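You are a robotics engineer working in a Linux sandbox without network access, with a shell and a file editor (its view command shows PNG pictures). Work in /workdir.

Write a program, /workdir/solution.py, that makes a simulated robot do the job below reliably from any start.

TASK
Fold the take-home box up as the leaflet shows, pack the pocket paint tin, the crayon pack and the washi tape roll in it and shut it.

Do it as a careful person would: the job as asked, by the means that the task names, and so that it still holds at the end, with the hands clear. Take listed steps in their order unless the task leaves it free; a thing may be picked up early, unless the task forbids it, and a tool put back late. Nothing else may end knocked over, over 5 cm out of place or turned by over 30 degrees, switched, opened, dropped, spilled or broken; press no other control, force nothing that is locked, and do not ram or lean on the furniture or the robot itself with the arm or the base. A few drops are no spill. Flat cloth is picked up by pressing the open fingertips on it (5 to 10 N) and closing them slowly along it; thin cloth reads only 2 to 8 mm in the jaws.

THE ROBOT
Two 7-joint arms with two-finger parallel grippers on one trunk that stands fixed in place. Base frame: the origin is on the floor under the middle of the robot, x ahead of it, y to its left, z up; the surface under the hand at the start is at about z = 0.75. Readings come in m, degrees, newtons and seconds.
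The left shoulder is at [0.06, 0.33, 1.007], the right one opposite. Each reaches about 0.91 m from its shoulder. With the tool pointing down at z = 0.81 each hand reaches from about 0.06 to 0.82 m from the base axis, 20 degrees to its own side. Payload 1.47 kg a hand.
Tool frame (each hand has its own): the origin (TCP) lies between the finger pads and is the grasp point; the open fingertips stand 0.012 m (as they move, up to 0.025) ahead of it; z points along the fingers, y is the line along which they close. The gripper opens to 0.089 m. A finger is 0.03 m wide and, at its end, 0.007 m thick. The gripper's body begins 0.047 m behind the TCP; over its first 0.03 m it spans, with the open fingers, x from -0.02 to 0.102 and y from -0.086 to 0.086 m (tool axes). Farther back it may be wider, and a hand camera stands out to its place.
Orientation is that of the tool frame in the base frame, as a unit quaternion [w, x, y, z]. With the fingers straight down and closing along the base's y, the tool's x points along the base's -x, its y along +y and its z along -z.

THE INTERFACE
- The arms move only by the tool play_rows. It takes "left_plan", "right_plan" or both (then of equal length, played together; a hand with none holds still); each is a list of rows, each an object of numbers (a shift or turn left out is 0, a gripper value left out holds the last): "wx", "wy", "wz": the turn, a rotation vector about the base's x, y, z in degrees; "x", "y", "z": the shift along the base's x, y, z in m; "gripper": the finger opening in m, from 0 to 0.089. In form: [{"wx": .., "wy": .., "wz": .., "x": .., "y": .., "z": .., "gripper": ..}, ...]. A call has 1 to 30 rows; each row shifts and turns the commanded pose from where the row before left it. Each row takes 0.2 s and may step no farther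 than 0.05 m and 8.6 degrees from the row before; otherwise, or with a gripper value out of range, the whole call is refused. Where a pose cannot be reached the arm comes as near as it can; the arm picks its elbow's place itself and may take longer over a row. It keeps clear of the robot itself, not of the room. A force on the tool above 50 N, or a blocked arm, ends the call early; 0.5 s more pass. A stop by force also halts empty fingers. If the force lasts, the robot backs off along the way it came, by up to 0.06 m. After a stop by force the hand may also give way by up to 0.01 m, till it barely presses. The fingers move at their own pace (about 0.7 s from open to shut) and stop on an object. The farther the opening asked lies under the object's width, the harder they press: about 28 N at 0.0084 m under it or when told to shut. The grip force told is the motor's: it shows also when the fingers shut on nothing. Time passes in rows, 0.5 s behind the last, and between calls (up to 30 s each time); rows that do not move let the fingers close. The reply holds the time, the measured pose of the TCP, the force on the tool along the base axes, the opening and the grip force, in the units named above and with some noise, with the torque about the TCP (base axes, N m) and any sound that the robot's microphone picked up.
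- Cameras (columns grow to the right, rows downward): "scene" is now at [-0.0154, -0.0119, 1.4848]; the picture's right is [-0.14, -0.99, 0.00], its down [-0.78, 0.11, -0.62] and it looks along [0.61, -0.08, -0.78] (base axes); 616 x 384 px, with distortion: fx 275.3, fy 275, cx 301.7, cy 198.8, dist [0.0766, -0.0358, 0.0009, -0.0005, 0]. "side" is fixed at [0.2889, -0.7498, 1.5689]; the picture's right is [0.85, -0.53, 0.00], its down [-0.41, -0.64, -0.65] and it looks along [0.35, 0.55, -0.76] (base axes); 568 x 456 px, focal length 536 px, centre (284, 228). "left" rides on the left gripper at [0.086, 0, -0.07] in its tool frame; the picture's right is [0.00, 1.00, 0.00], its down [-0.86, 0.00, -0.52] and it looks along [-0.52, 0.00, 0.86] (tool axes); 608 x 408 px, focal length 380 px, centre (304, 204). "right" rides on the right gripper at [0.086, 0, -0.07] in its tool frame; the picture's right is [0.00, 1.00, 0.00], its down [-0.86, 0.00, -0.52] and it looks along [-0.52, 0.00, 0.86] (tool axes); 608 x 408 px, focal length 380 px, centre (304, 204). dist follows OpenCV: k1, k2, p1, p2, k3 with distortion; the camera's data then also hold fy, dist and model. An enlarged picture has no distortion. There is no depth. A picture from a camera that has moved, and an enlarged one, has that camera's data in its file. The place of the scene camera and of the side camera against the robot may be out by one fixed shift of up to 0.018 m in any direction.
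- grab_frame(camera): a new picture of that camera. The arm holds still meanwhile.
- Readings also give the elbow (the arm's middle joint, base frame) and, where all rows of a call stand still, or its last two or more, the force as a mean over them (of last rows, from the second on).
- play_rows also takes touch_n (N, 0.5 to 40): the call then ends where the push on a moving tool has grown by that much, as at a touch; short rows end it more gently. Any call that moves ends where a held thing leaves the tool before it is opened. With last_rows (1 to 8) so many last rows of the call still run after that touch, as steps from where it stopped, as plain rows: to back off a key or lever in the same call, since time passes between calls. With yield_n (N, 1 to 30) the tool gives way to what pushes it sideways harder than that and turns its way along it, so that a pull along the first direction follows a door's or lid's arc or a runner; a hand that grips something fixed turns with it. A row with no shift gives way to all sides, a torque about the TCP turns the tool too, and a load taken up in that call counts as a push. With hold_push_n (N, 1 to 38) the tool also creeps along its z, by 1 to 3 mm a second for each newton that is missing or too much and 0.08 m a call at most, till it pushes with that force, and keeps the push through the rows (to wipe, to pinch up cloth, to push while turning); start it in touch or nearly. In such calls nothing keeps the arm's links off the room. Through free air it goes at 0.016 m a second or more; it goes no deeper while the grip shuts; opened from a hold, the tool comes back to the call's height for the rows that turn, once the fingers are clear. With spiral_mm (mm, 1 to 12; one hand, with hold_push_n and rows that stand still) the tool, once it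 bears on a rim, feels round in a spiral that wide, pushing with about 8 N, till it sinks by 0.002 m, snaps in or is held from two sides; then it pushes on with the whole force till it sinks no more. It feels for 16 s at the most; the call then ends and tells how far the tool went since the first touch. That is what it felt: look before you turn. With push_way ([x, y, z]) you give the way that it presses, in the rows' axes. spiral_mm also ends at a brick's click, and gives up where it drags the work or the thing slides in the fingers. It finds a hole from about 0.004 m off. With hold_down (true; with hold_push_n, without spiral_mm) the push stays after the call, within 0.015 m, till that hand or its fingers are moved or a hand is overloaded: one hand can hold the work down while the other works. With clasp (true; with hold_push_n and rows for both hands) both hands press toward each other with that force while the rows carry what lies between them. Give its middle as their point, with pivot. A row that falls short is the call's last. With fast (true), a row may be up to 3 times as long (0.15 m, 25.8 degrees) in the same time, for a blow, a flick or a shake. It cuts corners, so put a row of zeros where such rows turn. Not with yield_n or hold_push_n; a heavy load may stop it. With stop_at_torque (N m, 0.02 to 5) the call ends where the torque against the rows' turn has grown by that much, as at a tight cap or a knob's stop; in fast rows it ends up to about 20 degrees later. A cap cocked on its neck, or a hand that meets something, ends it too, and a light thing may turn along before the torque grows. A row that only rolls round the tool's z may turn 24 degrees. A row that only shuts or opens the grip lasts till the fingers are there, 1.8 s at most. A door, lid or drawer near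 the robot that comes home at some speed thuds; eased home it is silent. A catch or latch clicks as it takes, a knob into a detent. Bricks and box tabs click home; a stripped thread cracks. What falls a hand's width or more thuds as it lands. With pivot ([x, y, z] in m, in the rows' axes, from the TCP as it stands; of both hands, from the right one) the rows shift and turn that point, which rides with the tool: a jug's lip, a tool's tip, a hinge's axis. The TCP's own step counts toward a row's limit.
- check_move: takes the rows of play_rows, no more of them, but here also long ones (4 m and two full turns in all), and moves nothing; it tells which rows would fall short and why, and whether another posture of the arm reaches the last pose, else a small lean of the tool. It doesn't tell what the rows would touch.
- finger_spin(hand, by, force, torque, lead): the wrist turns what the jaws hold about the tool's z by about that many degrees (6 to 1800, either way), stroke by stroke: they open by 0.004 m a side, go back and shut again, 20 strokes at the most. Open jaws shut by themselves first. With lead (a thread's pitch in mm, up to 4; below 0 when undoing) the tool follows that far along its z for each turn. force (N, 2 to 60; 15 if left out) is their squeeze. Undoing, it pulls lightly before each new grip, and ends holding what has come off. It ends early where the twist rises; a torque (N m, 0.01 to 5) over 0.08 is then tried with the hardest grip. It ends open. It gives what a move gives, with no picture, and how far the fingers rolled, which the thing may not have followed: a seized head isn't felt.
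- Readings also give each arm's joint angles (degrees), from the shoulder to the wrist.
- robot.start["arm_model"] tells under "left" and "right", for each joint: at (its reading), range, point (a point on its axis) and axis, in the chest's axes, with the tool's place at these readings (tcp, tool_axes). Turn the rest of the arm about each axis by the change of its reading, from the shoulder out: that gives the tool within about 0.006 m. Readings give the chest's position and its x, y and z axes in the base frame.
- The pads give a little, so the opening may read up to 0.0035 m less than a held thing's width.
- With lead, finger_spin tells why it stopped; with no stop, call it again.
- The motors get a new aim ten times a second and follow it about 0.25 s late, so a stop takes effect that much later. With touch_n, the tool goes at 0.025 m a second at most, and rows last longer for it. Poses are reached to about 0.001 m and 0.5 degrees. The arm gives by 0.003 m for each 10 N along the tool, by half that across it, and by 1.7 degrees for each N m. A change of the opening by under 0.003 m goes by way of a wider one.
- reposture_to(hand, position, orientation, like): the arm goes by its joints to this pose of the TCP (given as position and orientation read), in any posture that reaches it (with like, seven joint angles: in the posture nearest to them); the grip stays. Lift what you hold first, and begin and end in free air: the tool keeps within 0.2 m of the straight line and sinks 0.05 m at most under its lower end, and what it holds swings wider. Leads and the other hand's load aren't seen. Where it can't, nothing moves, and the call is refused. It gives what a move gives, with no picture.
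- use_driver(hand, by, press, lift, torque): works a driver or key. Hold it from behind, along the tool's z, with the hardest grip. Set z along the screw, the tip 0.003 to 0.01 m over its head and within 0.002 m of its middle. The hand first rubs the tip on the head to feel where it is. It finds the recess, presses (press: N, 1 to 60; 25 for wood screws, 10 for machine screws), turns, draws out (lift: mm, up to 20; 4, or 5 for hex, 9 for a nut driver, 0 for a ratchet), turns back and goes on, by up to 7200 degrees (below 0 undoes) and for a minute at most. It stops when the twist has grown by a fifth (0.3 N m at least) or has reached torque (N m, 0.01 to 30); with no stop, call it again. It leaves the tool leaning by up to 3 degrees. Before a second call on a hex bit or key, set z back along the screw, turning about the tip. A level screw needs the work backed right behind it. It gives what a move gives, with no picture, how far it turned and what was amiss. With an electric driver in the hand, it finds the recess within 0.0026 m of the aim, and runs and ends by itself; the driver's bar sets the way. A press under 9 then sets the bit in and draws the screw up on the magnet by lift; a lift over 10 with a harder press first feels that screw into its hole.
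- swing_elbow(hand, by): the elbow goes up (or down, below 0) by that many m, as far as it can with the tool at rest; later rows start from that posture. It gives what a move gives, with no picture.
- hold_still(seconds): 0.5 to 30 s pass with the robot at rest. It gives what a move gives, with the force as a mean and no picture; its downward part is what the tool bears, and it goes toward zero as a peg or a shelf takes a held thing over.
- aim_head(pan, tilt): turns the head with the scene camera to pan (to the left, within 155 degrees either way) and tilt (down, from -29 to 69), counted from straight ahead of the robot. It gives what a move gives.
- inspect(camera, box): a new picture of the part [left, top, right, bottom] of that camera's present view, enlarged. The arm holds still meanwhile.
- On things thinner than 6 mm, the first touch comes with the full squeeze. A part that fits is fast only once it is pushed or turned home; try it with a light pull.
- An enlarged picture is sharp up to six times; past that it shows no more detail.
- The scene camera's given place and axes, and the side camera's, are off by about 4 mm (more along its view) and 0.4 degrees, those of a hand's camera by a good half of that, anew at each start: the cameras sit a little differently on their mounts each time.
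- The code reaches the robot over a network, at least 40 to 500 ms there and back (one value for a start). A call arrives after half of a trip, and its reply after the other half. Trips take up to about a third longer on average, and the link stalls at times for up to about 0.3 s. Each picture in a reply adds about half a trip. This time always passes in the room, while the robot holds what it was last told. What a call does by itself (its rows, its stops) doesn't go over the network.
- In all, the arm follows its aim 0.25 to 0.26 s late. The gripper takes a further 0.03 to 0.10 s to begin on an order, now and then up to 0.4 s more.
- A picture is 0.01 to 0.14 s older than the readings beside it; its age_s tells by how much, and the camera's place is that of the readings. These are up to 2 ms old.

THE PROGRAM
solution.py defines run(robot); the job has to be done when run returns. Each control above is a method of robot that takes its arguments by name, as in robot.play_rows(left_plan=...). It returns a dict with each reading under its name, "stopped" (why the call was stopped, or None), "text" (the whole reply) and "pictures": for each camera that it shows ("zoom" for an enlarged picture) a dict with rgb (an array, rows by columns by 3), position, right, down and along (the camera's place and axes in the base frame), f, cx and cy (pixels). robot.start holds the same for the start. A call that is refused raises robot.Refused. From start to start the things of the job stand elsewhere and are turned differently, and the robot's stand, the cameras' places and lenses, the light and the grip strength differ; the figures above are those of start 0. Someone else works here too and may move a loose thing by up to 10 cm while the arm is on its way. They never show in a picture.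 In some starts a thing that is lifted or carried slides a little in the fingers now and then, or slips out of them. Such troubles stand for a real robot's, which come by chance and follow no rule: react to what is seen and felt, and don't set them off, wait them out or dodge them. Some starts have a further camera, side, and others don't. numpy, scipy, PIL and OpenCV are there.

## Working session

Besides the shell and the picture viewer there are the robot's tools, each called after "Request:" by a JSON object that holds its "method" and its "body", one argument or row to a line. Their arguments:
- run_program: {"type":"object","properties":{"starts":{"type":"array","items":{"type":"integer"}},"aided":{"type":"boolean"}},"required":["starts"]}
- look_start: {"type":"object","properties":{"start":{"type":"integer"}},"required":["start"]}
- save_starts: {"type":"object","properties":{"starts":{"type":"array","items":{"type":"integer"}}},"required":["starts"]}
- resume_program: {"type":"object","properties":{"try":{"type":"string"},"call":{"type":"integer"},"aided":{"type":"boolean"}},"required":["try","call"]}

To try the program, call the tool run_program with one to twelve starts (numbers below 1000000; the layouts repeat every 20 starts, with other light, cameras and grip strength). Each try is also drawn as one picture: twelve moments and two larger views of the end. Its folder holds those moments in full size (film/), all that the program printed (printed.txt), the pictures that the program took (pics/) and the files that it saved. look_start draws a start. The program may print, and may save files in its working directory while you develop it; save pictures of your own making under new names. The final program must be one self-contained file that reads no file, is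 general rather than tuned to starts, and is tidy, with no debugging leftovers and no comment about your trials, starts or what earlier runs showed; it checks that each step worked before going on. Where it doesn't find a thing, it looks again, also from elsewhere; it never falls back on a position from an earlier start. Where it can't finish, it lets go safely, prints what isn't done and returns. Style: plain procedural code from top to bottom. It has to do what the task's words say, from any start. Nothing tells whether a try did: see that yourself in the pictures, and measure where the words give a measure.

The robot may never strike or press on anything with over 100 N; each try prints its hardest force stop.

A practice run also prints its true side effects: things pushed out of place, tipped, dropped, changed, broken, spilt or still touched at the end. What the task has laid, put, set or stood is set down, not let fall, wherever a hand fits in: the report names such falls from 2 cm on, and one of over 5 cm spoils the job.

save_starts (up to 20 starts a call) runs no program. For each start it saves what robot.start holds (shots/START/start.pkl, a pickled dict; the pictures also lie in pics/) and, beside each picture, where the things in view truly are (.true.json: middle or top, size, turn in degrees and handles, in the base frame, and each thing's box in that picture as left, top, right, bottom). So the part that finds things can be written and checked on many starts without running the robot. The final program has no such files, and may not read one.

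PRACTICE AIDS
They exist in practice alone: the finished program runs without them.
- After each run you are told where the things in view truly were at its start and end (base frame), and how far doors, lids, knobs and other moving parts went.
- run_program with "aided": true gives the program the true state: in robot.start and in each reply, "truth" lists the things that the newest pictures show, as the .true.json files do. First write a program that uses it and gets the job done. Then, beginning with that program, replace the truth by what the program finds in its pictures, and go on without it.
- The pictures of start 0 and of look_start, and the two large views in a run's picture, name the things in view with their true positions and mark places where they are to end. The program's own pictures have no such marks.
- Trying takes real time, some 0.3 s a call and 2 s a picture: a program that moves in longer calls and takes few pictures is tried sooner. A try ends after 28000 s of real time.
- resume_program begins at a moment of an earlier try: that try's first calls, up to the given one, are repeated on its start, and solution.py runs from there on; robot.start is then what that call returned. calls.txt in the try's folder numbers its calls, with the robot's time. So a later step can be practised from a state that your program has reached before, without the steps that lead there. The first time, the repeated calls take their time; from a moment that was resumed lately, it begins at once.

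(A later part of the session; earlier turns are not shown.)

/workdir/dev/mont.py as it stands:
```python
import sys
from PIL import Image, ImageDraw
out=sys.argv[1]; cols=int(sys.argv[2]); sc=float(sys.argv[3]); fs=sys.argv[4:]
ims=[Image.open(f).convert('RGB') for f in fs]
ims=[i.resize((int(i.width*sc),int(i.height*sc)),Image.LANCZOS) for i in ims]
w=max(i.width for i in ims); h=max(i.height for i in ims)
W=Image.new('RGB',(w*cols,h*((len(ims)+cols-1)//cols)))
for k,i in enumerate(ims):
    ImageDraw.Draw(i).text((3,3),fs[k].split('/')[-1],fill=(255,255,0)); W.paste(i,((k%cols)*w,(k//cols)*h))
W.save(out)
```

```bash
cd /workdir && cat src/d_survey.py src/e_items.py src/z_run.py
```

```text
# ---------------------------------------------------------------- finding things and making room

def find_blank():
    """Find the flat blank, and learn the cameras' mounting errors from views of it all round."""
    for hand in aim:
        stow(hand)
    for pan, tilt in ((-8, 55), (-25, 50), (10, 50)):
        call('aim_head', pan=pan, tilt=tilt)
        link['scene'] = photo('scene')
        link['table'] = find_table(link['scene'])
        search_box(link['scene'], range(-60, 61, 3))
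        if fit_model([link['scene']], {'x': 30, 'y': 30, 'yaw': 5}, (4, 4, 3)) > 100:
            break
    else:
        raise RuntimeError('the blank was not found')
    shots = []
    for yaw in (-90, -180, -270):
        rotation = rz(yaw - model['yaw']) @ DOWN
        move('right', [tips(rotation[:, 0] * (30 if yaw == -180 else 80) + [0, 0, 240], rotation, 89)], step=45)
        settle('right')
        shots.append(photo('right'))
    stow('right')
    scene = close_up(np.vstack(corners(model)))
    fit_model(shots, {'x': 30, 'y': 30, 'yaw': 2}, (50, 30, 16, 10))
    fit_model([scene], {('scene', i): 15 for i in range(3)}, (30, 16, 8))
    spreads = {'x': 10, 'y': 10, 'yaw': 1}
    spreads.update({('right', i): 2.0 if i < 3 else 0.25 for i in range(6)})
    spreads.update({('scene', i): 15.0 if i < 3 else 0.4 for i in range(6)})
    if fit_model([scene, *shots], spreads, (10, 6, 4, 3)) < 300:
        raise RuntimeError('the cameras do not agree on the blank')
    link['scene'] = photo('scene')
    link['table'] = find_table(link['scene'])


def locate(name):
    """Look for an item: from the head, beside the box and then all over the table, and then from the left hand."""
    x, y = model['x'], model['y']
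    for middle, half in (((x, y + 270), 200), ((x + 150, y + 330), 130), ((x - 60, y + 330), 130), ((x, y), 200),
                         ((x + 150, y + 150), 130), ((x, y + 500), 200), ((x, y - 300), 250)):
        place = find_item(close_up([(middle[0] + dx, middle[1] + dy, TABLE)
                                    for dx in (-half, half) for dy in (-half, half)]), name)
        if place is not None:
            return place
    for spot in ((400, 200), (550, 200), (480, 0)):
        move('left', [(np.array([*spot, TABLE + 290]), rz(20) @ DOWN, 89)])
        settle('left')
        place = find_item(photo('left'), name)
        if place is not None:
            return place
    raise RuntimeError(f'the {name} was not found')


def item_outline(name, place, height=0.0):
    length, width = ITEMS[name][:2]
    outline = np.array([(x * length / 2, y * width / 2, 0) for x, y in ((1, 1), (1, -1), (-1, -1), (-1, 1))])
    return outline @ rz(place[2]).T + [place[0], place[1], TABLE + height]


def item_radius(name):
    length, width = ITEMS[name][:2]
    return np.hypot(length, width) / 2 if length > width else length / 2


def placed(points, poses):
    """Points in box coordinates as they would lie in the base frame for each pose (x, y, yaw) of the box."""
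    points, poses = np.array(points, float), np.array(poses, float)[:, None]
    c, s = cos(poses[..., 2]), sin(poses[..., 2])
    return np.stack([poses[..., 0] + c * points[:, 0] - s * points[:, 1],
                     poses[..., 1] + s * points[:, 0] + c * points[:, 1]], -1)


def box_pose():
    return np.array([model['x'], model['y'], model['yaw']])


def obstacle_distance(places):
    """For each cell, how far it is from anything on the table that is neither the box nor an item."""
    shot = photo('scene')
    known = shadow(shot, corners(model) + [item_outline(name, place, height)
                                           for name, place in places.items() for height in (0, 19)])
    other = (from_above(shot, shot['kind']) > -0.5) & (link['table'] > 0) & (distance_from(known) > 9)
    return distance_from(cv2.morphologyEx(other.astype(np.uint8), cv2.MORPH_OPEN, np.ones((7, 7))))


def choose_work_pose(clearance, places):
    """The pose of the box that both arms reach best, on the table, clear of the leaflet and near where it lies."""
    poses = np.array([(x, y, yaw) for x in range(340, 621, 10) for y in range(-200, 101, 10)
                      for yaw in range(-10, 11, 2)] + [box_pose()], float)
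    cost = (np.linalg.norm(poses[:, :2] - box_pose()[:2], axis=1) / 40) ** 2 + (poses[:, 2] / 5) ** 2
    wrists = {'right': [(160, 35), (140, -110), (-145, -105), (0, -580), (-175, -375), (150, -490)],
              'left': [(140, 110), (0, 225), (0, 53), (32, -27)]}
    for hand, points in wrists.items():
        reach = np.linalg.norm(placed(points, poses) - SHOULDER[hand][:2], axis=-1)
        cost += ((np.maximum(reach - 630, 0) / 5) ** 2 + (np.maximum(245 - reach, 0) / 4) ** 2).sum(1)
    far_edge = [(185, y) for y in range(-120, 121, 30)] + [(110, -200), (110, -290), (0, 235), (0, -400)]
    cost += (np.maximum(25 - at_cells(clearance, placed(far_edge, poses)).min(1), 0) / 2) ** 2
    inside = distance_from(1 - link['table']) - distance_from(link['table'])
    support = at_cells(inside, placed(PANELS['base'][3] + [(0, 200), (0, -330)], poses))
    cost += (np.maximum(35 - support.min(1), 0) / 1.5) ** 2
    for name, place in places.items():
        offset = place[:2] - poses[:, :2]
        across = offset[:, 0] * cos(poses[:, 2]) + offset[:, 1] * sin(poses[:, 2])
        along = offset[:, 1] * cos(poses[:, 2]) - offset[:, 0] * sin(poses[:, 2])
        cost += 10 * ((along < 260 + item_radius(name)) & (np.abs(across) < 160 + item_radius(name)))
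    return poses[np.argmin(cost)]


def make_room():
    """Choose where to fold the box, and move the items that lie in the way there or too far out."""
    places = {name: locate(name) for name in ITEMS}
    clearance = obstacle_distance(places)
    link['work'] = choose_work_pose(clearance, places)
    cramped = np.linalg.norm((from_box((-147, -40, 0)) - SHOULDER['right'])[:2]) < 255
    link['sides'] = (1, -1) if cramped else (-1, 1)
    track = np.linspace(box_pose(), link['work'], 30)
    blank = both_halves([(138, -350), (138, 148), (85, 205)])
    room = both_halves([(150, -440), (160, 160), (95, 225), (45, 260)])
    from_work = distance_from(cells([*placed(blank, track), *placed(room, track[-1:])]))
    reach = np.linalg.norm(GRID - SHOULDER['left'][:2], axis=-1)
    inside = distance_from(1 - link['table'])
    for name in sorted(ITEMS, key=lambda name: -at_cells(from_work, places[name][None])[0]):
        if (from_work[cells([item_outline(name, places[name])]) > 0].min() > 3
                and at_cells(reach.astype(np.float32), places[name][None])[0] < 690):
            continue
        radius = item_radius(name)
        slack = np.minimum.reduce([from_work - radius, inside - radius, clearance - radius - 50, 660 - reach,
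                                   reach - 250, *(np.linalg.norm(GRID - place[:2], axis=-1) - radius - 15
                                                  - item_radius(other) for other, place in places.items()
                                                  if other != name)])
        score = np.minimum(slack, 12) - np.linalg.norm(GRID - places[name][:2], axis=-1) / 100
        if slack.max() < -15:
            raise RuntimeError(f'there is no room to put the {name} aside')
        spot = GRID[np.unravel_index(np.argmax(score), score.shape)]
        places[name] = transfer(name, places, np.array([*spot, places[name][2]]), 0)
    stow('left')


# ---------------------------------------------------------------- handling the items

def grasp_pose(name, place, others):
    """The yaw, lean and roll of the left hand that reach an item, as upright and clear of others as can be."""
    length, width = ITEMS[name][:2]
    best = (np.inf, None)
    for yaw in 30 + (place[2] + np.arange(0, 360, 180 if length > width else 20) - 30) % 360:
        fingers = place[:2] + np.outer([-1, 1], rz(yaw)[:2, 1]) * (width / 2 + 15)
        crowd = sum(max(0, item_radius(other) + 20 - np.linalg.norm(fingers - spot[:2], axis=1).min())
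                    for other, spot in others.items() if other != name)
        for lean in (0, 10, -10, 20, -20, 30):
            for roll in (0, 10, -10, 18, -18):
                wrist = [*place[:2], TABLE + 60] - 271 * (rz(yaw) @ ry(lean) @ rx(roll) @ DOWN)[:, 2]
                cost = (abs(lean) + 3 * abs(roll) + crowd + abs(yaw - 140) / 30
                        + 5 * max(0, np.linalg.norm(wrist - SHOULDER['left']) - 680))
                if yaw < 290 and cost < best[0]:
                    best = (cost, (yaw, lean, roll))
    return best[1]


def over(point, height, yaw, lean, roll, gap):
    """The waypoint that has the left fingertips at the right level for an item whose underside is at this height."""
    rotation = rz(yaw) @ ry(lean) @ rx(roll) @ DOWN
    level = TABLE + height + 5 + 13 * abs(sin(lean)) + gap / 2 * abs(sin(roll))
    return np.array([*point[:2], level]) - rotation[:, 2] * finger_length(gap), rotation, gap


def pick(name, place, others):
    """Find the item again from just above it and take it. Tells where it lay and how the hand holds it."""
    width = ITEMS[name][1]
    for _ in range(4):
        grasp = grasp_pose(name, place, others)
        move('left', [over(place, 100, *grasp, 80)], step=45)
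        settle('left')
        seen = find_item(photo('left'), name)
        if seen is None:
            stow('left')
            seen = locate(name)
        moved, place = np.linalg.norm(seen[:2] - place[:2]), seen
        if moved < 15:
            break
    else:
        raise RuntimeError(f'the {name} does not lie still under the hand')
    if width < ITEMS[name][0]:
        grasp = (grasp[0] + (place[2] - grasp[0] + 90) % 180 - 90, *grasp[1:])
    floor = 3 if np.abs(to_box([*place[:2], TABLE])).max() < 80 else 0
    gap = width + (10 if floor else 24)
    move('left', [over(place, height, *grasp, gap) for height in (100, 60, 26 + floor)], step=30)
    if move('left', [over(place, floor, *grasp, gap)], step=5, touch_n=5) == 'touched':
        raise RuntimeError(f'the fingers met something over the {name}')
    grip('left', width - 10)
    if not width - 6 < opening('left') < width + 4:
        grip('left', gap)
        raise RuntimeError(f'the {name} is not in the fingers')
    return place, grasp


def transfer(name, places, goal, floor):
    """Carry an item to a goal (x, y, yaw) on the table (floor 0) or in the box (floor 3). Tells where it ends."""
    width, place = ITEMS[name][1], places[name]
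    for _ in range(4):
        try:
            place, (yaw, lean, roll) = pick(name, place, places)
            end_yaw = yaw if not floor else min(goal[2] + np.array([0, 180]), key=lambda a: abs(a - yaw))

            def carried(point, height, at_yaw, at_roll=0):
                return (*over(point, height, at_yaw, lean, at_roll, width)[:2], None)

            top = 67 if floor else 32
            way = goal[:2] - place[:2]
            rim = goal[:2] - way * min(1, 200 / max(np.linalg.norm(way), 1))
            if move('left', [carried(place, 32, yaw, roll), carried(rim, top, yaw), carried(goal, top, end_yaw),
                             carried(goal, floor + 24, end_yaw)], step=20) == 'lost':
                raise RuntimeError(f'the {name} slipped out')
            move('left', [carried(goal, floor - 4, end_yaw)], step=2.5, touch_n=3)
            grip('left', width + 7)
            move('left', [shifted('left', -aim['left'][1][:, 2] * 25), over(goal, 110, end_yaw, lean, 0, width + 7)],
                 step=25)
            grip('left', 80)
            place = find_item(photo('left'), name)
        except RuntimeError as trouble:
            print(f'Trying again: {trouble}.')
            if link['now']['left_gripper_force'] > 5 and opening('left') > width - 8:
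                move('left', [shifted('left', [0, 0, -tips_now('left')[2]])], step=3, touch_n=3)
                grip('left', width + 10)
            place = None
        if place is None:
            stow('left')
            place = locate(name)
        if np.linalg.norm(place[:2] - goal[:2]) < (12 if floor else 20):
            return place
    raise RuntimeError(f'the {name} could not be moved')


def pack():
    """Set the three items down side by side in the box, clear of where the wings and the flap will go."""
    for hand in aim:
        stow(hand)
    places = {name: locate(name) for name in ITEMS}
    look()
    for name, (_, _, _, spot) in ITEMS.items():
        goal = np.array([*from_box((*spot, 0))[:2], model['yaw'] + 90])
        if np.linalg.norm(places[name][:2] - goal[:2]) > 12:
            places[name] = transfer(name, places, goal, 3)
    stow('left')


# ---------------------------------------------------------------- the job

STEPS = [
    ('find the blank', find_blank, ()),
    ('make room', make_room, ()),
    ('fold the first side', fold_side, (0,)),
    ('slide the box within reach', slide_box, ()),
    ('fold the second side', fold_side, (1,)),
    ('fold the back ears', fold_ears, (-1,)),
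    ('fold the front ears', fold_ears, (1,)),
    ('fold and lock the front wall', fold_front, ()),
    ('raise the back wall', raise_back, ()),
    ('fold the near wing', fold_wing, (-1,)),
    ('fold the far wing', fold_wing, (1,)),
    ('fold the flap', fold_flap, ()),
    ('pack the items', pack, ()),
    ('shut the lid', shut_lid, ()),
]


def let_go():
    """Open whatever the fingers hold and take both hands clear, the one that holds the box down last."""
    for hand in sorted(aim, key=lambda hand: force(hand)[2]):
        for _ in range(3):
            try:
                if opening(hand) > 1.5 and force(hand)[2] < 12:
                    grip(hand, min(opening(hand) + 30, 89))
                stow(hand)
                break
            except (RuntimeError, link['robot'].Refused) as trouble:
                print(f'Clearing the {hand} hand: {trouble}.')


def run(robot):
    link.update(robot=robot, now=robot.start)
    aim.update({hand: pose(hand) for hand in SHOULDER})
    model.update({name: 0.0 for name in PANELS}, x=500.0, y=-100.0, yaw=0.0)
    model.update({(camera, i): 0.0 for camera in ('scene', 'right') for i in range(6)})
    for number, (title, step, arguments) in enumerate(STEPS):
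        link['shapes'] = []
        for attempt in range(4):
            try:
                if attempt and link['shapes']:
                    look(link['shapes'])
                step(*arguments)
                break
            except (RuntimeError, robot.Refused) as trouble:
                print(f'Could not {title}: {trouble}.')
                let_go()
        else:
            print('Not done: ' + ', '.join(title for title, _, _ in STEPS[number:]) + '.')
            return
    print('The box is folded, packed and shut.')
```

```bash
cd /workdir && cat src/f_fold.py
```

```text
# ---------------------------------------------------------------- folding the tray

def edge_pose(yaw, way, crease, out, height):
    """Shut fingers, narrow side first, whose leading edge is this far out from a crease and this high."""
    way, upright = np.array([*way, 0.0]), rz(yaw) @ DOWN
    rotation = turn(np.cross(way, [0, 0, 1]), 2) @ upright
    return tips(np.array([*crease, height]) + way * out, rotation, 0, -15 * np.sign(upright[:, 0] @ way))


def prise(hand, yaw, way, crease, length, push, angles, curl=0.0):
    """Push hard on a flat panel's edge, from just outside it, and carry it up by friction.

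    The edge follows its arc through the angles; a strip of several panels curls by some mm per degree."""
    outward, up = np.array([*way, 0]), np.array([0, 0, 1])

    def load(angle):
        bend = 200 / length * min(1, angle / 14)
        return outward * (push * cos(angle) + bend * sin(angle)) + up * (push * sin(angle) - bend * cos(angle))

    move(hand, [edge_pose(yaw, way, crease, length + 9, 6)])
    give = compliance(hand)
    # Where the push bends the arm downward, the fingertips would jam on the table, so they come in just over it.
    height = np.clip(0.5 - 8 * (give @ outward)[2], -1, 0.8)
    move(hand, [edge_pose(yaw, way, crease, length + out, height) for out in (7, -4)], step=4)
    for _ in range(5):
        miss = load(0) + 3 * up - force(hand)
        if abs(miss @ outward) < 1.5 and abs(miss[2]) < 2:
            break
        move(hand, [shifted(hand, rz(model['yaw']) @ np.clip(-give @ miss, -4, 4))], step=2)
    if force(hand) @ outward < push / 2:
        raise RuntimeError('the edge was not felt')
    shifts = [(length - curl * angle) * (outward * cos(angle) + up * sin(angle)) - length * outward
              - give @ (load(angle) - load(0) - 3 * up * min(1, angle / 10)) for angle in angles]
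    move(hand, [shifted(hand, rz(model['yaw']) @ shift) for shift in shifts], step=10)


def fold_side(number):
    """Fold a side up: prise it off the table, get a finger behind it and press it far over onto the base."""
    s = link['sides'][number]
    name = f'{SIDE[s]} side'

    def edge(x, height, y=-40):
        return edge_pose(180, (s, 0), (0, y), x, height)

    ears = [f'{SIDE[s]} {end} ear' for end in END.values()]
    link['shapes'] = [{name: angle, **dict.fromkeys(ears, np.clip(1.8 * (66 - angle), -45, 0))}
                      for angle in range(0, 96, 5)]
    hold('left', 50, rx(-25) @ rz(180) @ DOWN, 28, (-s * 7, 0))
    if model[name] < 9:
        approach('right', [edge(146, 90, 35)])
        prise('right', 180, (s, 0), (s * 81.4, 35), 53.4, 15, range(3, 46, 3))
        move('right', [edge(147, 30, 35)], step=15)
        stow('right')
        look([{name: angle} for angle in range(0, 51, 4)])
        if model[name] < 9:
            raise RuntimeError(f'the {name} did not come up')
    brace('left', 18)
    approach('right', [edge(146, 90)])
    move('right', [edge(143, 25), edge(143, 3)], step=25)
    move('right', [edge(x, z) for x, z in ((129, 3), (124, 10), (119, 18), (110, 27), (97, 34), (81, 38), (52, 40))],
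         step=7)
    # From here on the ears bear on the flat walls and lift the base, so the holding hand needs time to give way.
    move('right', [edge(36, 38), edge(18, 21)], step=1.8)
    for _ in range(3):
        if tips_now('right')[2] > 26 and force('right')[2] < 32:
            depth = min(1.5 * (tips_now('right')[2] - 24.5), 6)
            move('right', [shifted('right', rz(model['yaw']) @ [-s * depth / 2, 0, -depth])], step=3)
    move('right', [edge(24, 45), edge(60, 58), edge(100, 70), edge(110, 110)], step=15)
    stow('right')
    look(link['shapes'])
    if model[name] < 74:
        raise RuntimeError(f'the {name} does not stand')


def slide_box():
    """Take the box by its standing side and slide it to the work pose."""
    for hand in aim:
        stow(hand)
    look()
    if (np.abs(link['work'] - box_pose()) < (12, 15, 3)).all():
        return
    s, rotation = link['sides'][0], rz(-90) @ DOWN
    approach('right', [tips((s * 85, -30, 100), rotation, 34), tips((s * 85, -30, 26), rotation, 34)])
    move('right', [tips((s * 83, -30, 26), rotation)])
    grip('right', 0)
    if opening('right') < 1.5:
        raise RuntimeError(f'the {SIDE[s]} side is not in the fingers')
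    track = []
    for state in np.linspace(box_pose(), link['work'], 8)[1:]:
        model.update(zip(('x', 'y', 'yaw'), state))
        track.append(tips((s * 81.4, -30, 26), rotation))
    move('right', track, step=12, swing=4)
    grip('right', 30)
    stow('right')
    look()
    if (np.abs(link['work'] - box_pose()) > (15, 20, 5)).any():
        raise RuntimeError('the box did not come along')


def fold_ear(hand, s, e, squeeze):
    """Sweep an ear into the box with one finger and pinch it toward its side to set the crease."""
    name, rotation = f'{SIDE[s]} {END[e]} ear', rz(90 * e) @ DOWN

    def finger(x, y, gap, z=22):
        return tips((s * (x + gap / 2), e * y, z), rotation, gap)

    link['shapes'] = [{name: angle} for angle in range(-40, 116, 5)]
    move(hand, [finger(80, 150, 10, 110), finger(140, 105, 10, 110), finger(140, 105, 10)])
    move(hand, [finger(112, 115, 20), finger(90, 122, 35), finger(60, 122, 50), finger(36, 110, 62), finger(34, 75, 64),
                finger(43, 53, 80 - squeeze)], step=12)
    move(hand, [finger(83 - squeeze / 2 - gap / 2, 53, gap) for gap in (48, 36, 26, squeeze, squeeze)])
    move(hand, [finger(14, 53, 82)], step=8)
    move(hand, [finger(14, 53, 82, 110), tips((0, e * 190, 130), rotation, 50)])
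    look(link['shapes'])
    if model[name] < 65:
        raise RuntimeError(f'the {name} did not stay in')


def fold_ears(e):
    """Fold in the two ears at one end. The back ears must rest square, or they would jam the back wall."""
    hand, holder = ('right', 'left') if e < 0 else ('left', 'right')
    stow(hand)
    hold(holder, 50 if e < 0 else -40, rx(25 * e) @ rz(180) @ DOWN, 14)
    approach(hand, [tips((0, e * 190, 130), rz(90 * e) @ DOWN, 50)])
    for s in SIDE:
        if model[f'{SIDE[s]} {END[e]} ear'] < 65:
            fold_ear(hand, s, e, 17 if e < 0 else 24)
    stow(hand)


def front_pose(y, z, lean, gap=0.0):
    """The left hand leaning over the front, with the inner face of its leading fingertip at (y, z)."""
    return tips((0, y + gap / 2 * cos(lean), z - gap / 2 * sin(lean)), rx(-lean) @ rz(180) @ DOWN, gap)


def front_arc(angle, lean, radius, gap=0.0):
    return front_pose(86.6 + radius * cos(angle), 1.5 + radius * sin(angle), lean, gap)


def front_span(y, z, outer_y, outer_z):
    """Open fingers, one at (y, z) over the inner wall and the other on the front wall's outside."""
    return front_pose(y, z, np.degrees(np.arctan2(z - outer_z, outer_y - y)), np.hypot(z - outer_z, outer_y - y))


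def front_shape(front, top, inner):
    return {'front wall': front, 'wall top': top, 'inner wall': inner}


def front_bend():
    return model['wall top'] + model['inner wall']


def bend_front():
    """Crease the flat front at the wall's top while its foot is still stiff, and then at its foot."""
    def edge(y, height):
        return edge_pose(90, (0, 1), (0, 0), y, height)

    approach('left', [edge(208, 90)])
    if front_bend() < 52:
        if model['front wall'] + front_bend() < 12:
            # The first time, the edge only comes clear of the table; the second time, the finger gets well behind it.
            for curl in (0.2, 0.3):
                prise('left', 90, (0, 1), (0, 86.6), 111.4, 12, range(2, 37, 2), curl)
                move('left', [edge(207, 45)], step=15)
        move('left', [edge(207, 25), edge(207, 3)], step=25)
        move('left', [edge(193, 3), edge(191, 13), edge(187, 23), edge(181, 31), edge(173, 37), edge(162, 41)], step=4)
        move('left', [edge(144, 42), edge(126, 39), edge(114, 32)], step=5)
        move('left', [edge(129, 42), edge(155, 42), edge(185, 42)], step=12)
        look([front_shape(a, b, b / 12) for a in range(0, 31, 6) for b in range(0, 80, 8)])
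        if front_bend() < 52:
            raise RuntimeError('the top of the front wall is not creased')
    if model['front wall'] < 28:
        move('left', [edge(185, 30), edge(175, 6)])
        prise('left', 90, (0, 1), (0, 86.6), 55, 13, range(3, 40, 3))
        move('left', [edge(115, 31), edge(98, 36)], step=7)
        move('left', [edge(125, 36), edge(160, 45)], step=12)
        look([front_shape(a, b, 5) for a in range(8, 56, 6) for b in range(46, 80, 8)])
        if model['front wall'] < 28:
            raise RuntimeError('the front wall did not come up')
    move('left', [edge(175, 70)])


def roll_front():
    """Stand the front wall up with one finger and roll the inner wall down over the ears with the other."""
    move('left', [front_pose(170, 75, 50, 46), front_pose(140, 66, 50, 46)], step=20)
    move('left', [front_arc(65, 50, 73, 46), front_arc(82, 52, 76, 46), front_span(72, 78, 100, 40)], step=8)
    for y, z, outer_z in ((48, 79, 40), (44, 66, 36), (43, 55, 32), (45, 44, 28), (49, 35, 24), (54, 27, 21),
                          (55, 21, 18)):
        move('left', [front_span(y, z, 88.5, outer_z)], step=3)
    if tips_now('left')[2] > 30:
        raise RuntimeError('the inner wall is caught on an ear')
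    move('left', [front_span(55, 12, 88, 12), front_span(54, 6, 88, 6)], step=3)
    for gap in (28, 20, 12, 4):
        move('left', [front_pose(88 - gap, 6, 0, gap)], step=3)
    move('left', [front_pose(83, 6, 0)], step=3)
    if not 7 < opening('left') < 12:
        raise RuntimeError('the inner wall does not lie against the ears')
    move('left', [front_pose(72, 6, 0, 22)], step=5)
    move('left', [front_pose(72, 80, 0, 22)])


def fold_front():
    """Raise the front wall, roll the inner wall over the ears and press until its tabs click into the base."""
    locked = {**front_shape(90, 90, 90), **{f'{SIDE[s]} {part}': 90 for s in SIDE for part in ('side', 'front ear')}}
    link['shapes'] = [locked, *(front_shape(0, b, 0) for b in (0, 10, 20, 30)),
                      *(front_shape(a, b, c) for a in (15, 25, 45) for b in (35, 50) for c in (5, 25, 45, 60))]
    stow('left')
    hold('right', -40, rx(25) @ rz(180) @ DOWN, 24, (0, -3))
    if model['front wall'] < 80:
        bend_front()
        roll_front()
    else:
        approach('left', [front_pose(83, 110, 0)])
    move('left', [front_pose(82, 80, 0), front_pose(82, 64, 0)])
    move('left', [front_pose(82, 50, 0)], touch_n=4)
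    for newtons in (22, 30):
        press('left', newtons)
    height = tips_now('left')[2]
    stow('left')
    look(link['shapes'])
    if model['front wall'] < 84 or height > 56.8:
        raise RuntimeError('the tabs are not in their slots')
```

```bash
cd /workdir && cat src/g_lid.py; ls dev; cat dev/build.py; cat dev/col.py; cat dev/off.py
```

```text
# ---------------------------------------------------------------- folding the lid and shutting it

def lid_point(back, lid, along, off=0.0):
    """The (y, z) of a spot along the lid and off its inner face, for these angles of back wall and lid."""
    slope = back + lid
    return (-86.6 - 52.8 * cos(back) - along * cos(slope) + off * sin(slope),
            1.5 + 52.8 * sin(back) + along * sin(slope) + off * cos(slope))


def slanted(y, z, dip, gap=0.0):
    """The right hand pointing at the box from behind, dipping by an angle, its lower fingertip at (y, z)."""
    return tips((0, y + gap / 2 * sin(dip), z + gap / 2 * cos(dip)), rx(90 - dip) @ rz(180) @ DOWN, gap)


def lid_slope(along=130):
    """The angle at which the lid stands open, as seen from the foot of the back wall."""
    y, z = lid_point(model['back wall'], model['lid'], along)
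    return np.degrees(np.arctan2(z - 1.5, -86.6 - y))


def open_lid_shapes():
    return [{'back wall': slope * 0.7, 'lid': slope * 0.3} for slope in range(0, 70, 3)]


def hold_for_lid():
    stow('right')
    hold('left', -20, rx(-20) @ rz(270) @ DOWN, 30, gap=58)


def raise_back():
    """Scoop the lid up, take it by the flap and swing it upright, which creases the foot of the back wall."""
    def at(slope, dip, gap, radius=236):
        return slanted(*lid_point(slope, 0, radius - 52.8, -2), dip, gap)

    link['shapes'] = open_lid_shapes()
    hold_for_lid()
    if lid_slope(205) < 3:
        approach('right', [edge_pose(-90, (0, -1), (0, 0), 356, 90)])
        prise('right', -90, (0, -1), (0, -86.6), 260.4, 12, (*range(1, 7), *range(8, 36, 2)), curl=0.1)
        move('right', [edge_pose(-90, (0, -1), (0, 0), 359, 116), slanted(-420, 110, 45, 75)], step=15)
        look([{'lid': angle} for angle in range(0, 20, 2)])
        if lid_slope(205) < 3:
            raise RuntimeError('the lid did not come up')
    else:
        approach('right', [slanted(-420, 110, 45, 75)])
    move('right', [slanted(-410, 6, 45, 75)])
    move('right', [slanted(-325, 6, 45, 75), *(at(slope, 45, 75) for slope in (10, 20, 30, 40))], step=20)
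    move('right', [at(40, 45, gap) for gap in (55, 35, 15, 4)])
    grip('right', 0)
    if opening('right') < 1.5:
        raise RuntimeError('the flap is not in the fingers')
    move('right', [at(40, 43, 0, 249)], step=4)
    move('right', [at(slope, slope + 1, 0, 251) for slope in (50, 60, 70, 80, 87, 92, 80, 65, 50, 38)], step=20)
    grip('right', 40)
    move('right', [shifted('right', -aim['right'][1][:, 2] * 70)])
    stow('right')
    look(link['shapes'])
    if lid_slope() < 22:
        raise RuntimeError('the back wall fell flat again')


def wing_pose(s, slope, along, out, up, pitch, splay, gap, edge=0.0):
    """The right hand at a wing: its tips along the lid, out from the wing's crease and up from the lid's face.

    The jaws close at right angles to a wing that stands at pitch; the fingers point down the crease, splayed."""
    down_crease, face = np.array([0, cos(slope), -sin(slope)]), np.array([0, sin(slope), cos(slope)])
    across = cos(pitch) * np.array([s, 0, 0]) + sin(pitch) * face
    z = cos(splay) * down_crease - sin(splay) * across
    x = s * (sin(splay) * down_crease + cos(splay) * across)
    point = np.array([s * (77 + out), -86.6, 1.5]) - along * down_crease + up * face
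    return tips(point, np.stack([x, np.cross(z, x), z], 1), gap, -s * edge)


def fold_wing(s):
    """Twist a wing up between the fingers, then pinch it nearly flat onto the lid so that it rests square."""
    name = f'{SIDE[s]} wing'
    link['shapes'] = [{name: angle} for angle in (92, 67, *range(0, 85, 10))]
    hold_for_lid()
    rest = lid_slope()

    def fork(angle, splay, gap, slope=rest, along=161, radius=22, up=0):
        return wing_pose(s, slope, along, radius * cos(angle), radius * sin(angle) + up, angle, splay, gap)

    def jaws(out, up, pitch, splay, gap, slope=rest, along=160):
        return wing_pose(s, slope, along, out - gap / 2 * sin(pitch), up + gap / 2 * cos(pitch), pitch, splay, gap, 15)

    if model[name] < 55:
        start = model[name]
        approach('right', [fork(start, 12, 70, along=240, radius=32, up=90), fork(start, 12, 70, along=230, radius=32),
                           fork(start, 15, 70)])
        move('right', [fork(start, 15, 5)])
        grip('right', 5)
        move('right', [fork(angle, min(45, 15 + angle / 3), 5, min(50, rest + angle / 2.5))
                       for angle in (15, 30, 45, 60, 75, 90, 105, 118, 130) if angle > start], step=10, swing=5)
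        move('right', [fork(110, 45, 5, 45), fork(90, 45, 5, 40), fork(72, 40, 5)], swing=6)
        move('right', [fork(72, 40, 30)])
        move('right', [fork(72, 40, 30, along=210, radius=80)])
        stow('right')
        look([{name: angle} for angle in (67, *range(0, 60, 10))])
        if model[name] < 55:
            raise RuntimeError(f'the {name} did not come up')
    lifted = rest + (15 if s > 0 else 6)
    approach('right', [jaws(35, 110, 20, 10, 38, along=200), jaws(35, 20, 20, 10, 38, along=200)])
    move('right', [jaws(30, -30, -25, 10, 38, along=170), jaws(-3, -25, -25, 10, 38)])
    move('right', [jaws(-3, -2, -25, 12, 38), jaws(-3, -2, -25, 15, 38, lifted)], step=15)
    move('right', [jaws(-12, -2, -5, 22, 35, lifted), jaws(-36, -2, 0, 30, 35, lifted)], step=5, swing=4)
    move('right', [jaws(-36, -2, 0, 30, 12, lifted)], step=3)
    grip('right', 12)
    move('right', [jaws(-36, -2, 0, 30, gap, lifted) for gap in (30, 50, 70)])
    move('right', [jaws(-36, -2, 0, 30, 70, rest + 3), jaws(12, -6, 0, 20, 70, along=170),
                   jaws(15, -6, 0, 15, 70, along=260)], step=20)
    stow('right')
    look([{name: angle} for angle in (92, *range(50, 85, 5))])
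    if model[name] < 83:
        raise RuntimeError(f'the {name} does not stand square')


def fold_flap():
    """Twist the flap in, but only so far that it stays springy: its push on the front wall keeps the lid shut."""
    link['shapes'] = [{'flap': angle} for angle in range(0, 81, 5)]
    hold_for_lid()
    rest, start = lid_slope(163), model['flap']
    lead = model['back wall'] + model['lid'] - rest

    def fork(slope, angle, gap=5, twist=5, radius=22):
        y, z = lid_point(slope, 0, 163.1)
        dip = slope + angle
        return slanted(y - radius * cos(dip) - gap / 2 * sin(dip), z + radius * sin(dip) - gap / 2 * cos(dip),
                       dip + twist, gap)

    start += lead
    approach('right', [fork(rest, start, 70, 0, 90), fork(rest, start, 70, 0)])
    move('right', [fork(rest, start, 5, 0)])
    grip('right', 5)
    move('right', [fork(rest, start + 15), fork(32, 60), fork(27, 80), fork(22, 100), fork(20, 112)], step=12)
    move('right', [fork(25, 90, twist=0), fork(rest, 62, twist=0)])
    move('right', [fork(rest, 62, 30, 0), fork(rest, 62, 30, 0, 100), slanted(-330, 270, 80, 30)])
    stow('right')
    look(link['shapes'])
    if model['flap'] < 40:
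        raise RuntimeError('the flap did not stay bent')


def shut_lid():
    """Push the lid over while the left hand stops the box, tuck the flap in behind the front wall, press it home."""
    def corner(slope):
        y, z = lid_point(slope, 0, 165)
        return slanted(y - 8, z - 30, 80)

    def clamp(ajar, gap=80, least_dip=40):
        """One finger on the lid, which is ajar by an angle, and the other behind the back wall."""
        y, z = lid_point(88, 92 - ajar, 70, -2)
        dip = max(least_dip, np.degrees(np.arcsin(np.clip((y + 89.5) / gap, -1, 1)))) if gap > 70 else least_dip
        return slanted(y - gap * sin(dip), z - gap * cos(dip), dip, gap)

    def pusher(y, z, lean=0):
        return tips((0, y, z), rx(-lean) @ rz(270) @ DOWN, 80, -15)

    link['shapes'] = [{'back wall': back, 'lid': lid} for back in range(20, 91, 10) for lid in range(5, 96, 10)]
    for hand in aim:
        stow(hand)
    look()
    approach('left', [pusher(125, 120, 35), pusher(113, 43, 35), pusher(89, 43, 35)])
    first = min(lid_slope(163) - 5, 80)
    approach('right', [slanted(-330, 260, 80), slanted(-330, corner(first)[0][2] - TABLE - 30, 80), corner(first)])
    move('right', [corner(slope) for slope in np.linspace(first, 90, 7)], step=15)
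    move('right', [slanted(*lid_point(84, 16, 125, -5), 65), clamp(70, 0, 50),
                   *(clamp(66, gap, 42) for gap in (20, 40, 60, 80))], step=12)
    move('right', [clamp(ajar) for ajar in (60, 52, 45, 38, 30, 22)], step=8)
    model.update({'back wall': 90, 'lid': 67})
    look()
    move('left', [pusher(110, 60, 25), pusher(118, 74)], step=15)
    move('left', [pusher(102, 72), pusher(92, 65), pusher(82, 60), pusher(72, 59)], step=4)
    move('right', [clamp(ajar) for ajar in (17, 12, 9)], step=3)
    move('left', [pusher(95, 62), pusher(95, 110), pusher(35, 110), pusher(35, 85)], step=20)
    move('left', [pusher(35, 56)], step=4, touch_n=12)
    rise('left', 120)
    move('right', [shifted('right', -aim['right'][1][:, 2] * 100)], step=20)
    for hand in aim:
        stow(hand)
    look([{'back wall': 88, 'lid': angle, 'flap': 87} for angle in range(92, 30, -4)])
    if model['back wall'] + model['lid'] < 174:
        raise RuntimeError('the lid did not stay shut')


build.py
col.py
e1.py
e2.py
e3.py
e4.py
e5.py
e6.py
e7.py
e8.py
e9.py
ed.py
fitc.py
harness.py
ik.py
lib0.py
lib1.py
mont.py
o1.py
o10.py
o2.py
o3.py
o4.py
o5.py
o6.py
o7.py
o8.py
o9.py
off.py
rect.py
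rl.py
s1.py
s2.py
s3.py
s4.py
s5.py
s6.py
s7.py
sum
t.py
top.py
tr
ts
x1.py
x2.py
import sys,glob,base64,pickle
# usage: build.py final | dev [first=..] [last=..] [retries=..] [from=TRY]
src=''.join(open(f).read() for f in sorted(glob.glob('src/*.py')))
if sys.argv[1]=='dev':
    o=dict(a.split('=') for a in sys.argv[2:]); opt={k:int(v) for k,v in o.items() if k in('first','last','retries','patch','v')}
    if 'from' in o:
        sts=[]
        for tr in o['from'].split(','):
            fs=glob.glob(f"runs/{tr}/**/state{opt['first']}_*.pkl",recursive=True); fs.sort(key=lambda f:int(f[:-4].split('_')[-1])); f=fs[int(o.get('k',0))]
            st=pickle.load(open(f,'rb')); print('resume',tr,'call',st['n'])
            if 't' not in st:
                import re; st['t']=float(re.search(r'@%d t=(\d+)'%st['n'],open(f'runs/{tr}/printed.txt').read()).group(1))
            st['arm']=pickle.load(open('shots/%d/start.pkl'%(int(tr.split('start')[1])%20),'rb'))['arm_model']; sts.append(st)
        opt['state']=base64.b64encode(pickle.dumps(sts)).decode()
    src+=open('dev/harness.py').read()+f'OPT={opt!r}\n'
    if 'extra' in o: src+=open(o['extra']).read()
open('solution.py','w').write(src); compile(src,'s','exec')
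import sys; sys.path.insert(0,'dev')
from rect import *
import pickle,glob
def truth(n):
    T={}
    for f in glob.glob(f'shots/{n}/pics/*.true.json'):
        d=json.load(open(f))
        for t in (d if isinstance(d,list) else d.get('things',d.get('truth'))): T[t['name']]=t
    return T
if __name__=='__main__':
  for n in range(20):
    P=pickle.load(open(f'shots/{n}/start.pkl','rb'))['pictures']; T=truth(n); d=P['scene']
    im=d['rgb'].astype(float)+4
    def at(p,r=2):
        u,v=proj(d,np.array(p)).astype(int); c=np.median(im[v-r:v+r+1,u-r:u+r+1].reshape(-1,3),0); return '%5.2f %5.2f %3d|'%(np.log(c[0]/c[2]),np.log(c[1]/c[2]),c.max())
    b=np.array(T['take-home box']['centre'])
    a=np.log(im[...,0]/im[...,2]); m=a<-0.3; c=np.median(im[m],0)
    print('%2d'%n,'table %5.2f %5.2f %3d|'%(np.log(c[0]/c[2]),np.log(c[1]/c[2]),c.max()),at(b),*[at(T[k]['centre']) for k in ('pocket paint tin','crayon pack','washi tape roll')],'side' in P,d['f'],P['left']['f'],P['left']['rgb'].shape)
import sys,glob,json,pickle,time; sys.path.insert(0,'dev')
import numpy as np
from PIL import Image
np.set_printoptions(precision=2,suppress=True,linewidth=200)
for f in sorted(glob.glob('src/[a-y]_*.py')): exec(compile(open(f).read(),f,'exec'))
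from col import truth
def loadpic(p,cam):
    d=json.load(open(p+'.json')); d['rgb']=np.array(Image.open(p+'.png').convert('RGB')); return sort_colours(d,cam)
def truepose(T):
    names={'base':'','front wall':' front wall','back wall':' back wall','far side':' left side','near side':' right side','lid':' lid','wall top':' wall top'}
    A=[];B=[]
    for k,v in names.items():
        t=T.get('take-home box'+v)
        if t:
            o=np.array(PANELS[k][3]); A.append((o.max(0)+o.min(0))/2); B.append(np.array(t['centre'][:2])*1000)
    A=np.array(A);B=np.array(B); a=A-A.mean(0); b=B-B.mean(0)
    y=np.degrees(np.arctan2((a[:,0]*b[:,1]-a[:,1]*b[:,0]).sum(),(a*b).sum()))
    return np.array([*(B.mean(0)-rz(y)[:2,:2]@A.mean(0)),y])
def draw(shot,span=4):
    im=shot['rgb'].copy(); flat,n,found,good=match_rim(shot,span); px=rim_pixels(shot,model,flat)
    for p,g in zip(px,good):
        if 0<=p[0]<im.shape[1]-1 and 0<=p[1]<im.shape[0]-1: im[int(round(p[1])),int(round(p[0]))]=(0,255,0) if g else (255,0,0)
    return im
def reset():
    model.clear(); model.update({k:0.0 for k in PANELS},x=500.0,y=-100.0,yaw=0.0); model.update({(c,i):0.0 for c in ('scene','right') for i in range(6)})
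```

Request:
{"method": "save_starts", "body": {
  "starts": [200,201,202,203,204,205,206,207,208,209,210,211,212,213,214,215,216,217,218,219]
}}

```text
shots/200: start.pkl, pics/000_scene.true.json, pics/000_right.true.json, pics/000_left.true.json, pics/000_side.true.json
shots/201: start.pkl, pics/000_scene.true.json, pics/000_right.true.json, pics/000_left.true.json, pics/000_side.true.json
shots/202: start.pkl, pics/000_scene.true.json, pics/000_right.true.json, pics/000_left.true.json, pics/000_side.true.json
shots/203: start.pkl, pics/000_scene.true.json, pics/000_right.true.json, pics/000_left.true.json, pics/000_side.true.json
shots/204: start.pkl, pics/000_scene.true.json, pics/000_right.true.json, pics/000_left.true.json, pics/000_side.true.json
shots/205: start.pkl, pics/000_scene.true.json, pics/000_right.true.json, pics/000_left.true.json, pics/000_side.true.json
shots/206: start.pkl, pics/000_scene.true.json, pics/000_right.true.json, pics/000_left.true.json, pics/000_side.true.json
shots/207: start.pkl, pics/000_scene.true.json, pics/000_right.true.json, pics/000_left.true.json, pics/000_side.true.json
shots/208: start.pkl, pics/000_scene.true.json, pics/000_right.true.json, pics/000_left.true.json, pics/000_side.true.json
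shots/209: start.pkl, pics/000_scene.true.json, pics/000_right.true.json, pics/000_left.true.json, pics/000_side.true.json
shots/210: start.pkl, pics/000_scene.true.json, pics/000_right.true.json, pics/000_left.true.json, pics/000_side.true.json
shots/211: start.pkl, pics/000_scene.true.json, pics/000_right.true.json, pics/000_left.true.json, pics/000_side.true.json
shots/212: start.pkl, pics/000_scene.true.json, pics/000_right.true.json, pics/000_left.true.json, pics/000_side.true.json
shots/213: start.pkl, pics/000_scene.true.json, pics/000_right.true.json, pics/000_left.true.json, pics/000_side.true.json
shots/214: start.pkl, pics/000_scene.true.json, pics/000_right.true.json, pics/000_left.true.json, pics/000_side.true.json
shots/215: start.pkl, pics/000_scene.true.json, pics/000_right.true.json, pics/000_left.true.json, pics/000_side.true.json
shots/216: start.pkl, pics/000_scene.true.json, pics/000_right.true.json, pics/000_left.true.json, pics/000_side.true.json
shots/217: start.pkl, pics/000_scene.true.json, pics/000_right.true.json, pics/000_left.true.json, pics/000_side.true.json
shots/218: start.pkl, pics/000_scene.true.json, pics/000_right.true.json, pics/000_left.true.json, pics/000_side.true.json
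shots/219: start.pkl, pics/000_scene.true.json, pics/000_right.true.json, pics/000_left.true.json, pics/000_side.true.json
```

Request:
{"method": "save_starts", "body": {
  "starts": [220,221,222,223,224,225,226,227,228,229,230,231,232,233,234,235,236,237,238,239]
}}

```text
shots/220: start.pkl, pics/000_scene.true.json, pics/000_right.true.json, pics/000_left.true.json, pics/000_side.true.json
shots/221: start.pkl, pics/000_scene.true.json, pics/000_right.true.json, pics/000_left.true.json, pics/000_side.true.json
shots/222: start.pkl, pics/000_scene.true.json, pics/000_right.true.json, pics/000_left.true.json, pics/000_side.true.json
shots/223: start.pkl, pics/000_scene.true.json, pics/000_right.true.json, pics/000_left.true.json, pics/000_side.true.json
shots/224: start.pkl, pics/000_scene.true.json, pics/000_right.true.json, pics/000_left.true.json, pics/000_side.true.json
shots/225: start.pkl, pics/000_scene.true.json, pics/000_right.true.json, pics/000_left.true.json, pics/000_side.true.json
shots/226: start.pkl, pics/000_scene.true.json, pics/000_right.true.json, pics/000_left.true.json, pics/000_side.true.json
shots/227: start.pkl, pics/000_scene.true.json, pics/000_right.true.json, pics/000_left.true.json, pics/000_side.true.json
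shots/228: start.pkl, pics/000_scene.true.json, pics/000_right.true.json, pics/000_left.true.json, pics/000_side.true.json
shots/229: start.pkl, pics/000_scene.true.json, pics/000_right.true.json, pics/000_left.true.json, pics/000_side.true.json
shots/230: start.pkl, pics/000_scene.true.json, pics/000_right.true.json, pics/000_left.true.json, pics/000_side.true.json
shots/231: start.pkl, pics/000_scene.true.json, pics/000_right.true.json, pics/000_left.true.json, pics/000_side.true.json
shots/232: start.pkl, pics/000_scene.true.json, pics/000_right.true.json, pics/000_left.true.json, pics/000_side.true.json
shots/233: start.pkl, pics/000_scene.true.json, pics/000_right.true.json, pics/000_left.true.json, pics/000_side.true.json
shots/234: start.pkl, pics/000_scene.true.json, pics/000_right.true.json, pics/000_left.true.json, pics/000_side.true.json
shots/235: start.pkl, pics/000_scene.true.json, pics/000_right.true.json, pics/000_left.true.json, pics/000_side.true.json
shots/236: start.pkl, pics/000_scene.true.json, pics/000_right.true.json, pics/000_left.true.json, pics/000_side.true.json
shots/237: start.pkl, pics/000_scene.true.json, pics/000_right.true.json, pics/000_left.true.json, pics/000_side.true.json
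shots/238: start.pkl, pics/000_scene.true.json, pics/000_right.true.json, pics/000_left.true.json, pics/000_side.true.json
shots/239: start.pkl, pics/000_scene.true.json, pics/000_right.true.json, pics/000_left.true.json, pics/000_side.true.json
```

```bash
cd /workdir && ls shots; ls runs/078_start23/pics runs/078_start51/pics | head -120; python dev/mont.py pics/m.png 3 0.8 runs/078_start23/pics/015_right.png runs/078_start23/pics/019_right.png runs/078_start23/pics/029_zoom.png runs/078_start51/pics/013_scene.png shots/51/pics/000_left.png shots/51/pics/000_right.png
```

```text
0
1
10
100
101
102
103
104
105
106
107
108
109
11
110
111
112
113
114
115
116
117
12
13
14
15
16
17
18
19
2
200
201
202
203
204
205
206
207
208
209
210
211
212
213
214
215
216
217
218
219
220
221
222
223
224
225
226
227
228
229
23
230
231
232
233
234
235
236
237
238
239
3
4
5
51
6
7
8
9
runs/078_start23/pics:
000_left.json
000_left.png
000_right.json
000_right.png
000_scene.json
000_scene.png
000_side.json
000_side.png
012_scene.json
012_scene.png
015_right.json
015_right.png
019_right.json
019_right.png
023_right.json
023_right.png
029_zoom.json
029_zoom.png
032_scene.json
032_scene.png
035_right.json
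035_right.png
039_right.json
039_right.png
043_right.json
043_right.png
049_zoom.json
049_zoom.png
052_scene.json
052_scene.png
055_right.json
055_right.png
059_right.json
059_right.png
063_right.json
063_right.png
069_zoom.json
069_zoom.png
072_scene.json
072_scene.png
075_right.json
075_right.png
079_right.json
079_right.png
083_right.json
083_right.png
089_zoom.json
089_zoom.png

runs/078_start51/pics:
000_left.json
000_left.png
000_right.json
000_right.png
000_scene.json
000_scene.png
000_side.json
000_side.png
013_scene.json
013_scene.png
015_scene.json
015_scene.png
017_scene.json
017_scene.png
019_scene.json
019_scene.png
021_scene.json
021_scene.png
023_scene.json
023_scene.png
025_scene.json
025_scene.png
027_scene.json
027_scene.png
029_scene.json
029_scene.png
031_scene.json
031_scene.png
033_scene.json
033_scene.png
035_scene.json
035_scene.png
```

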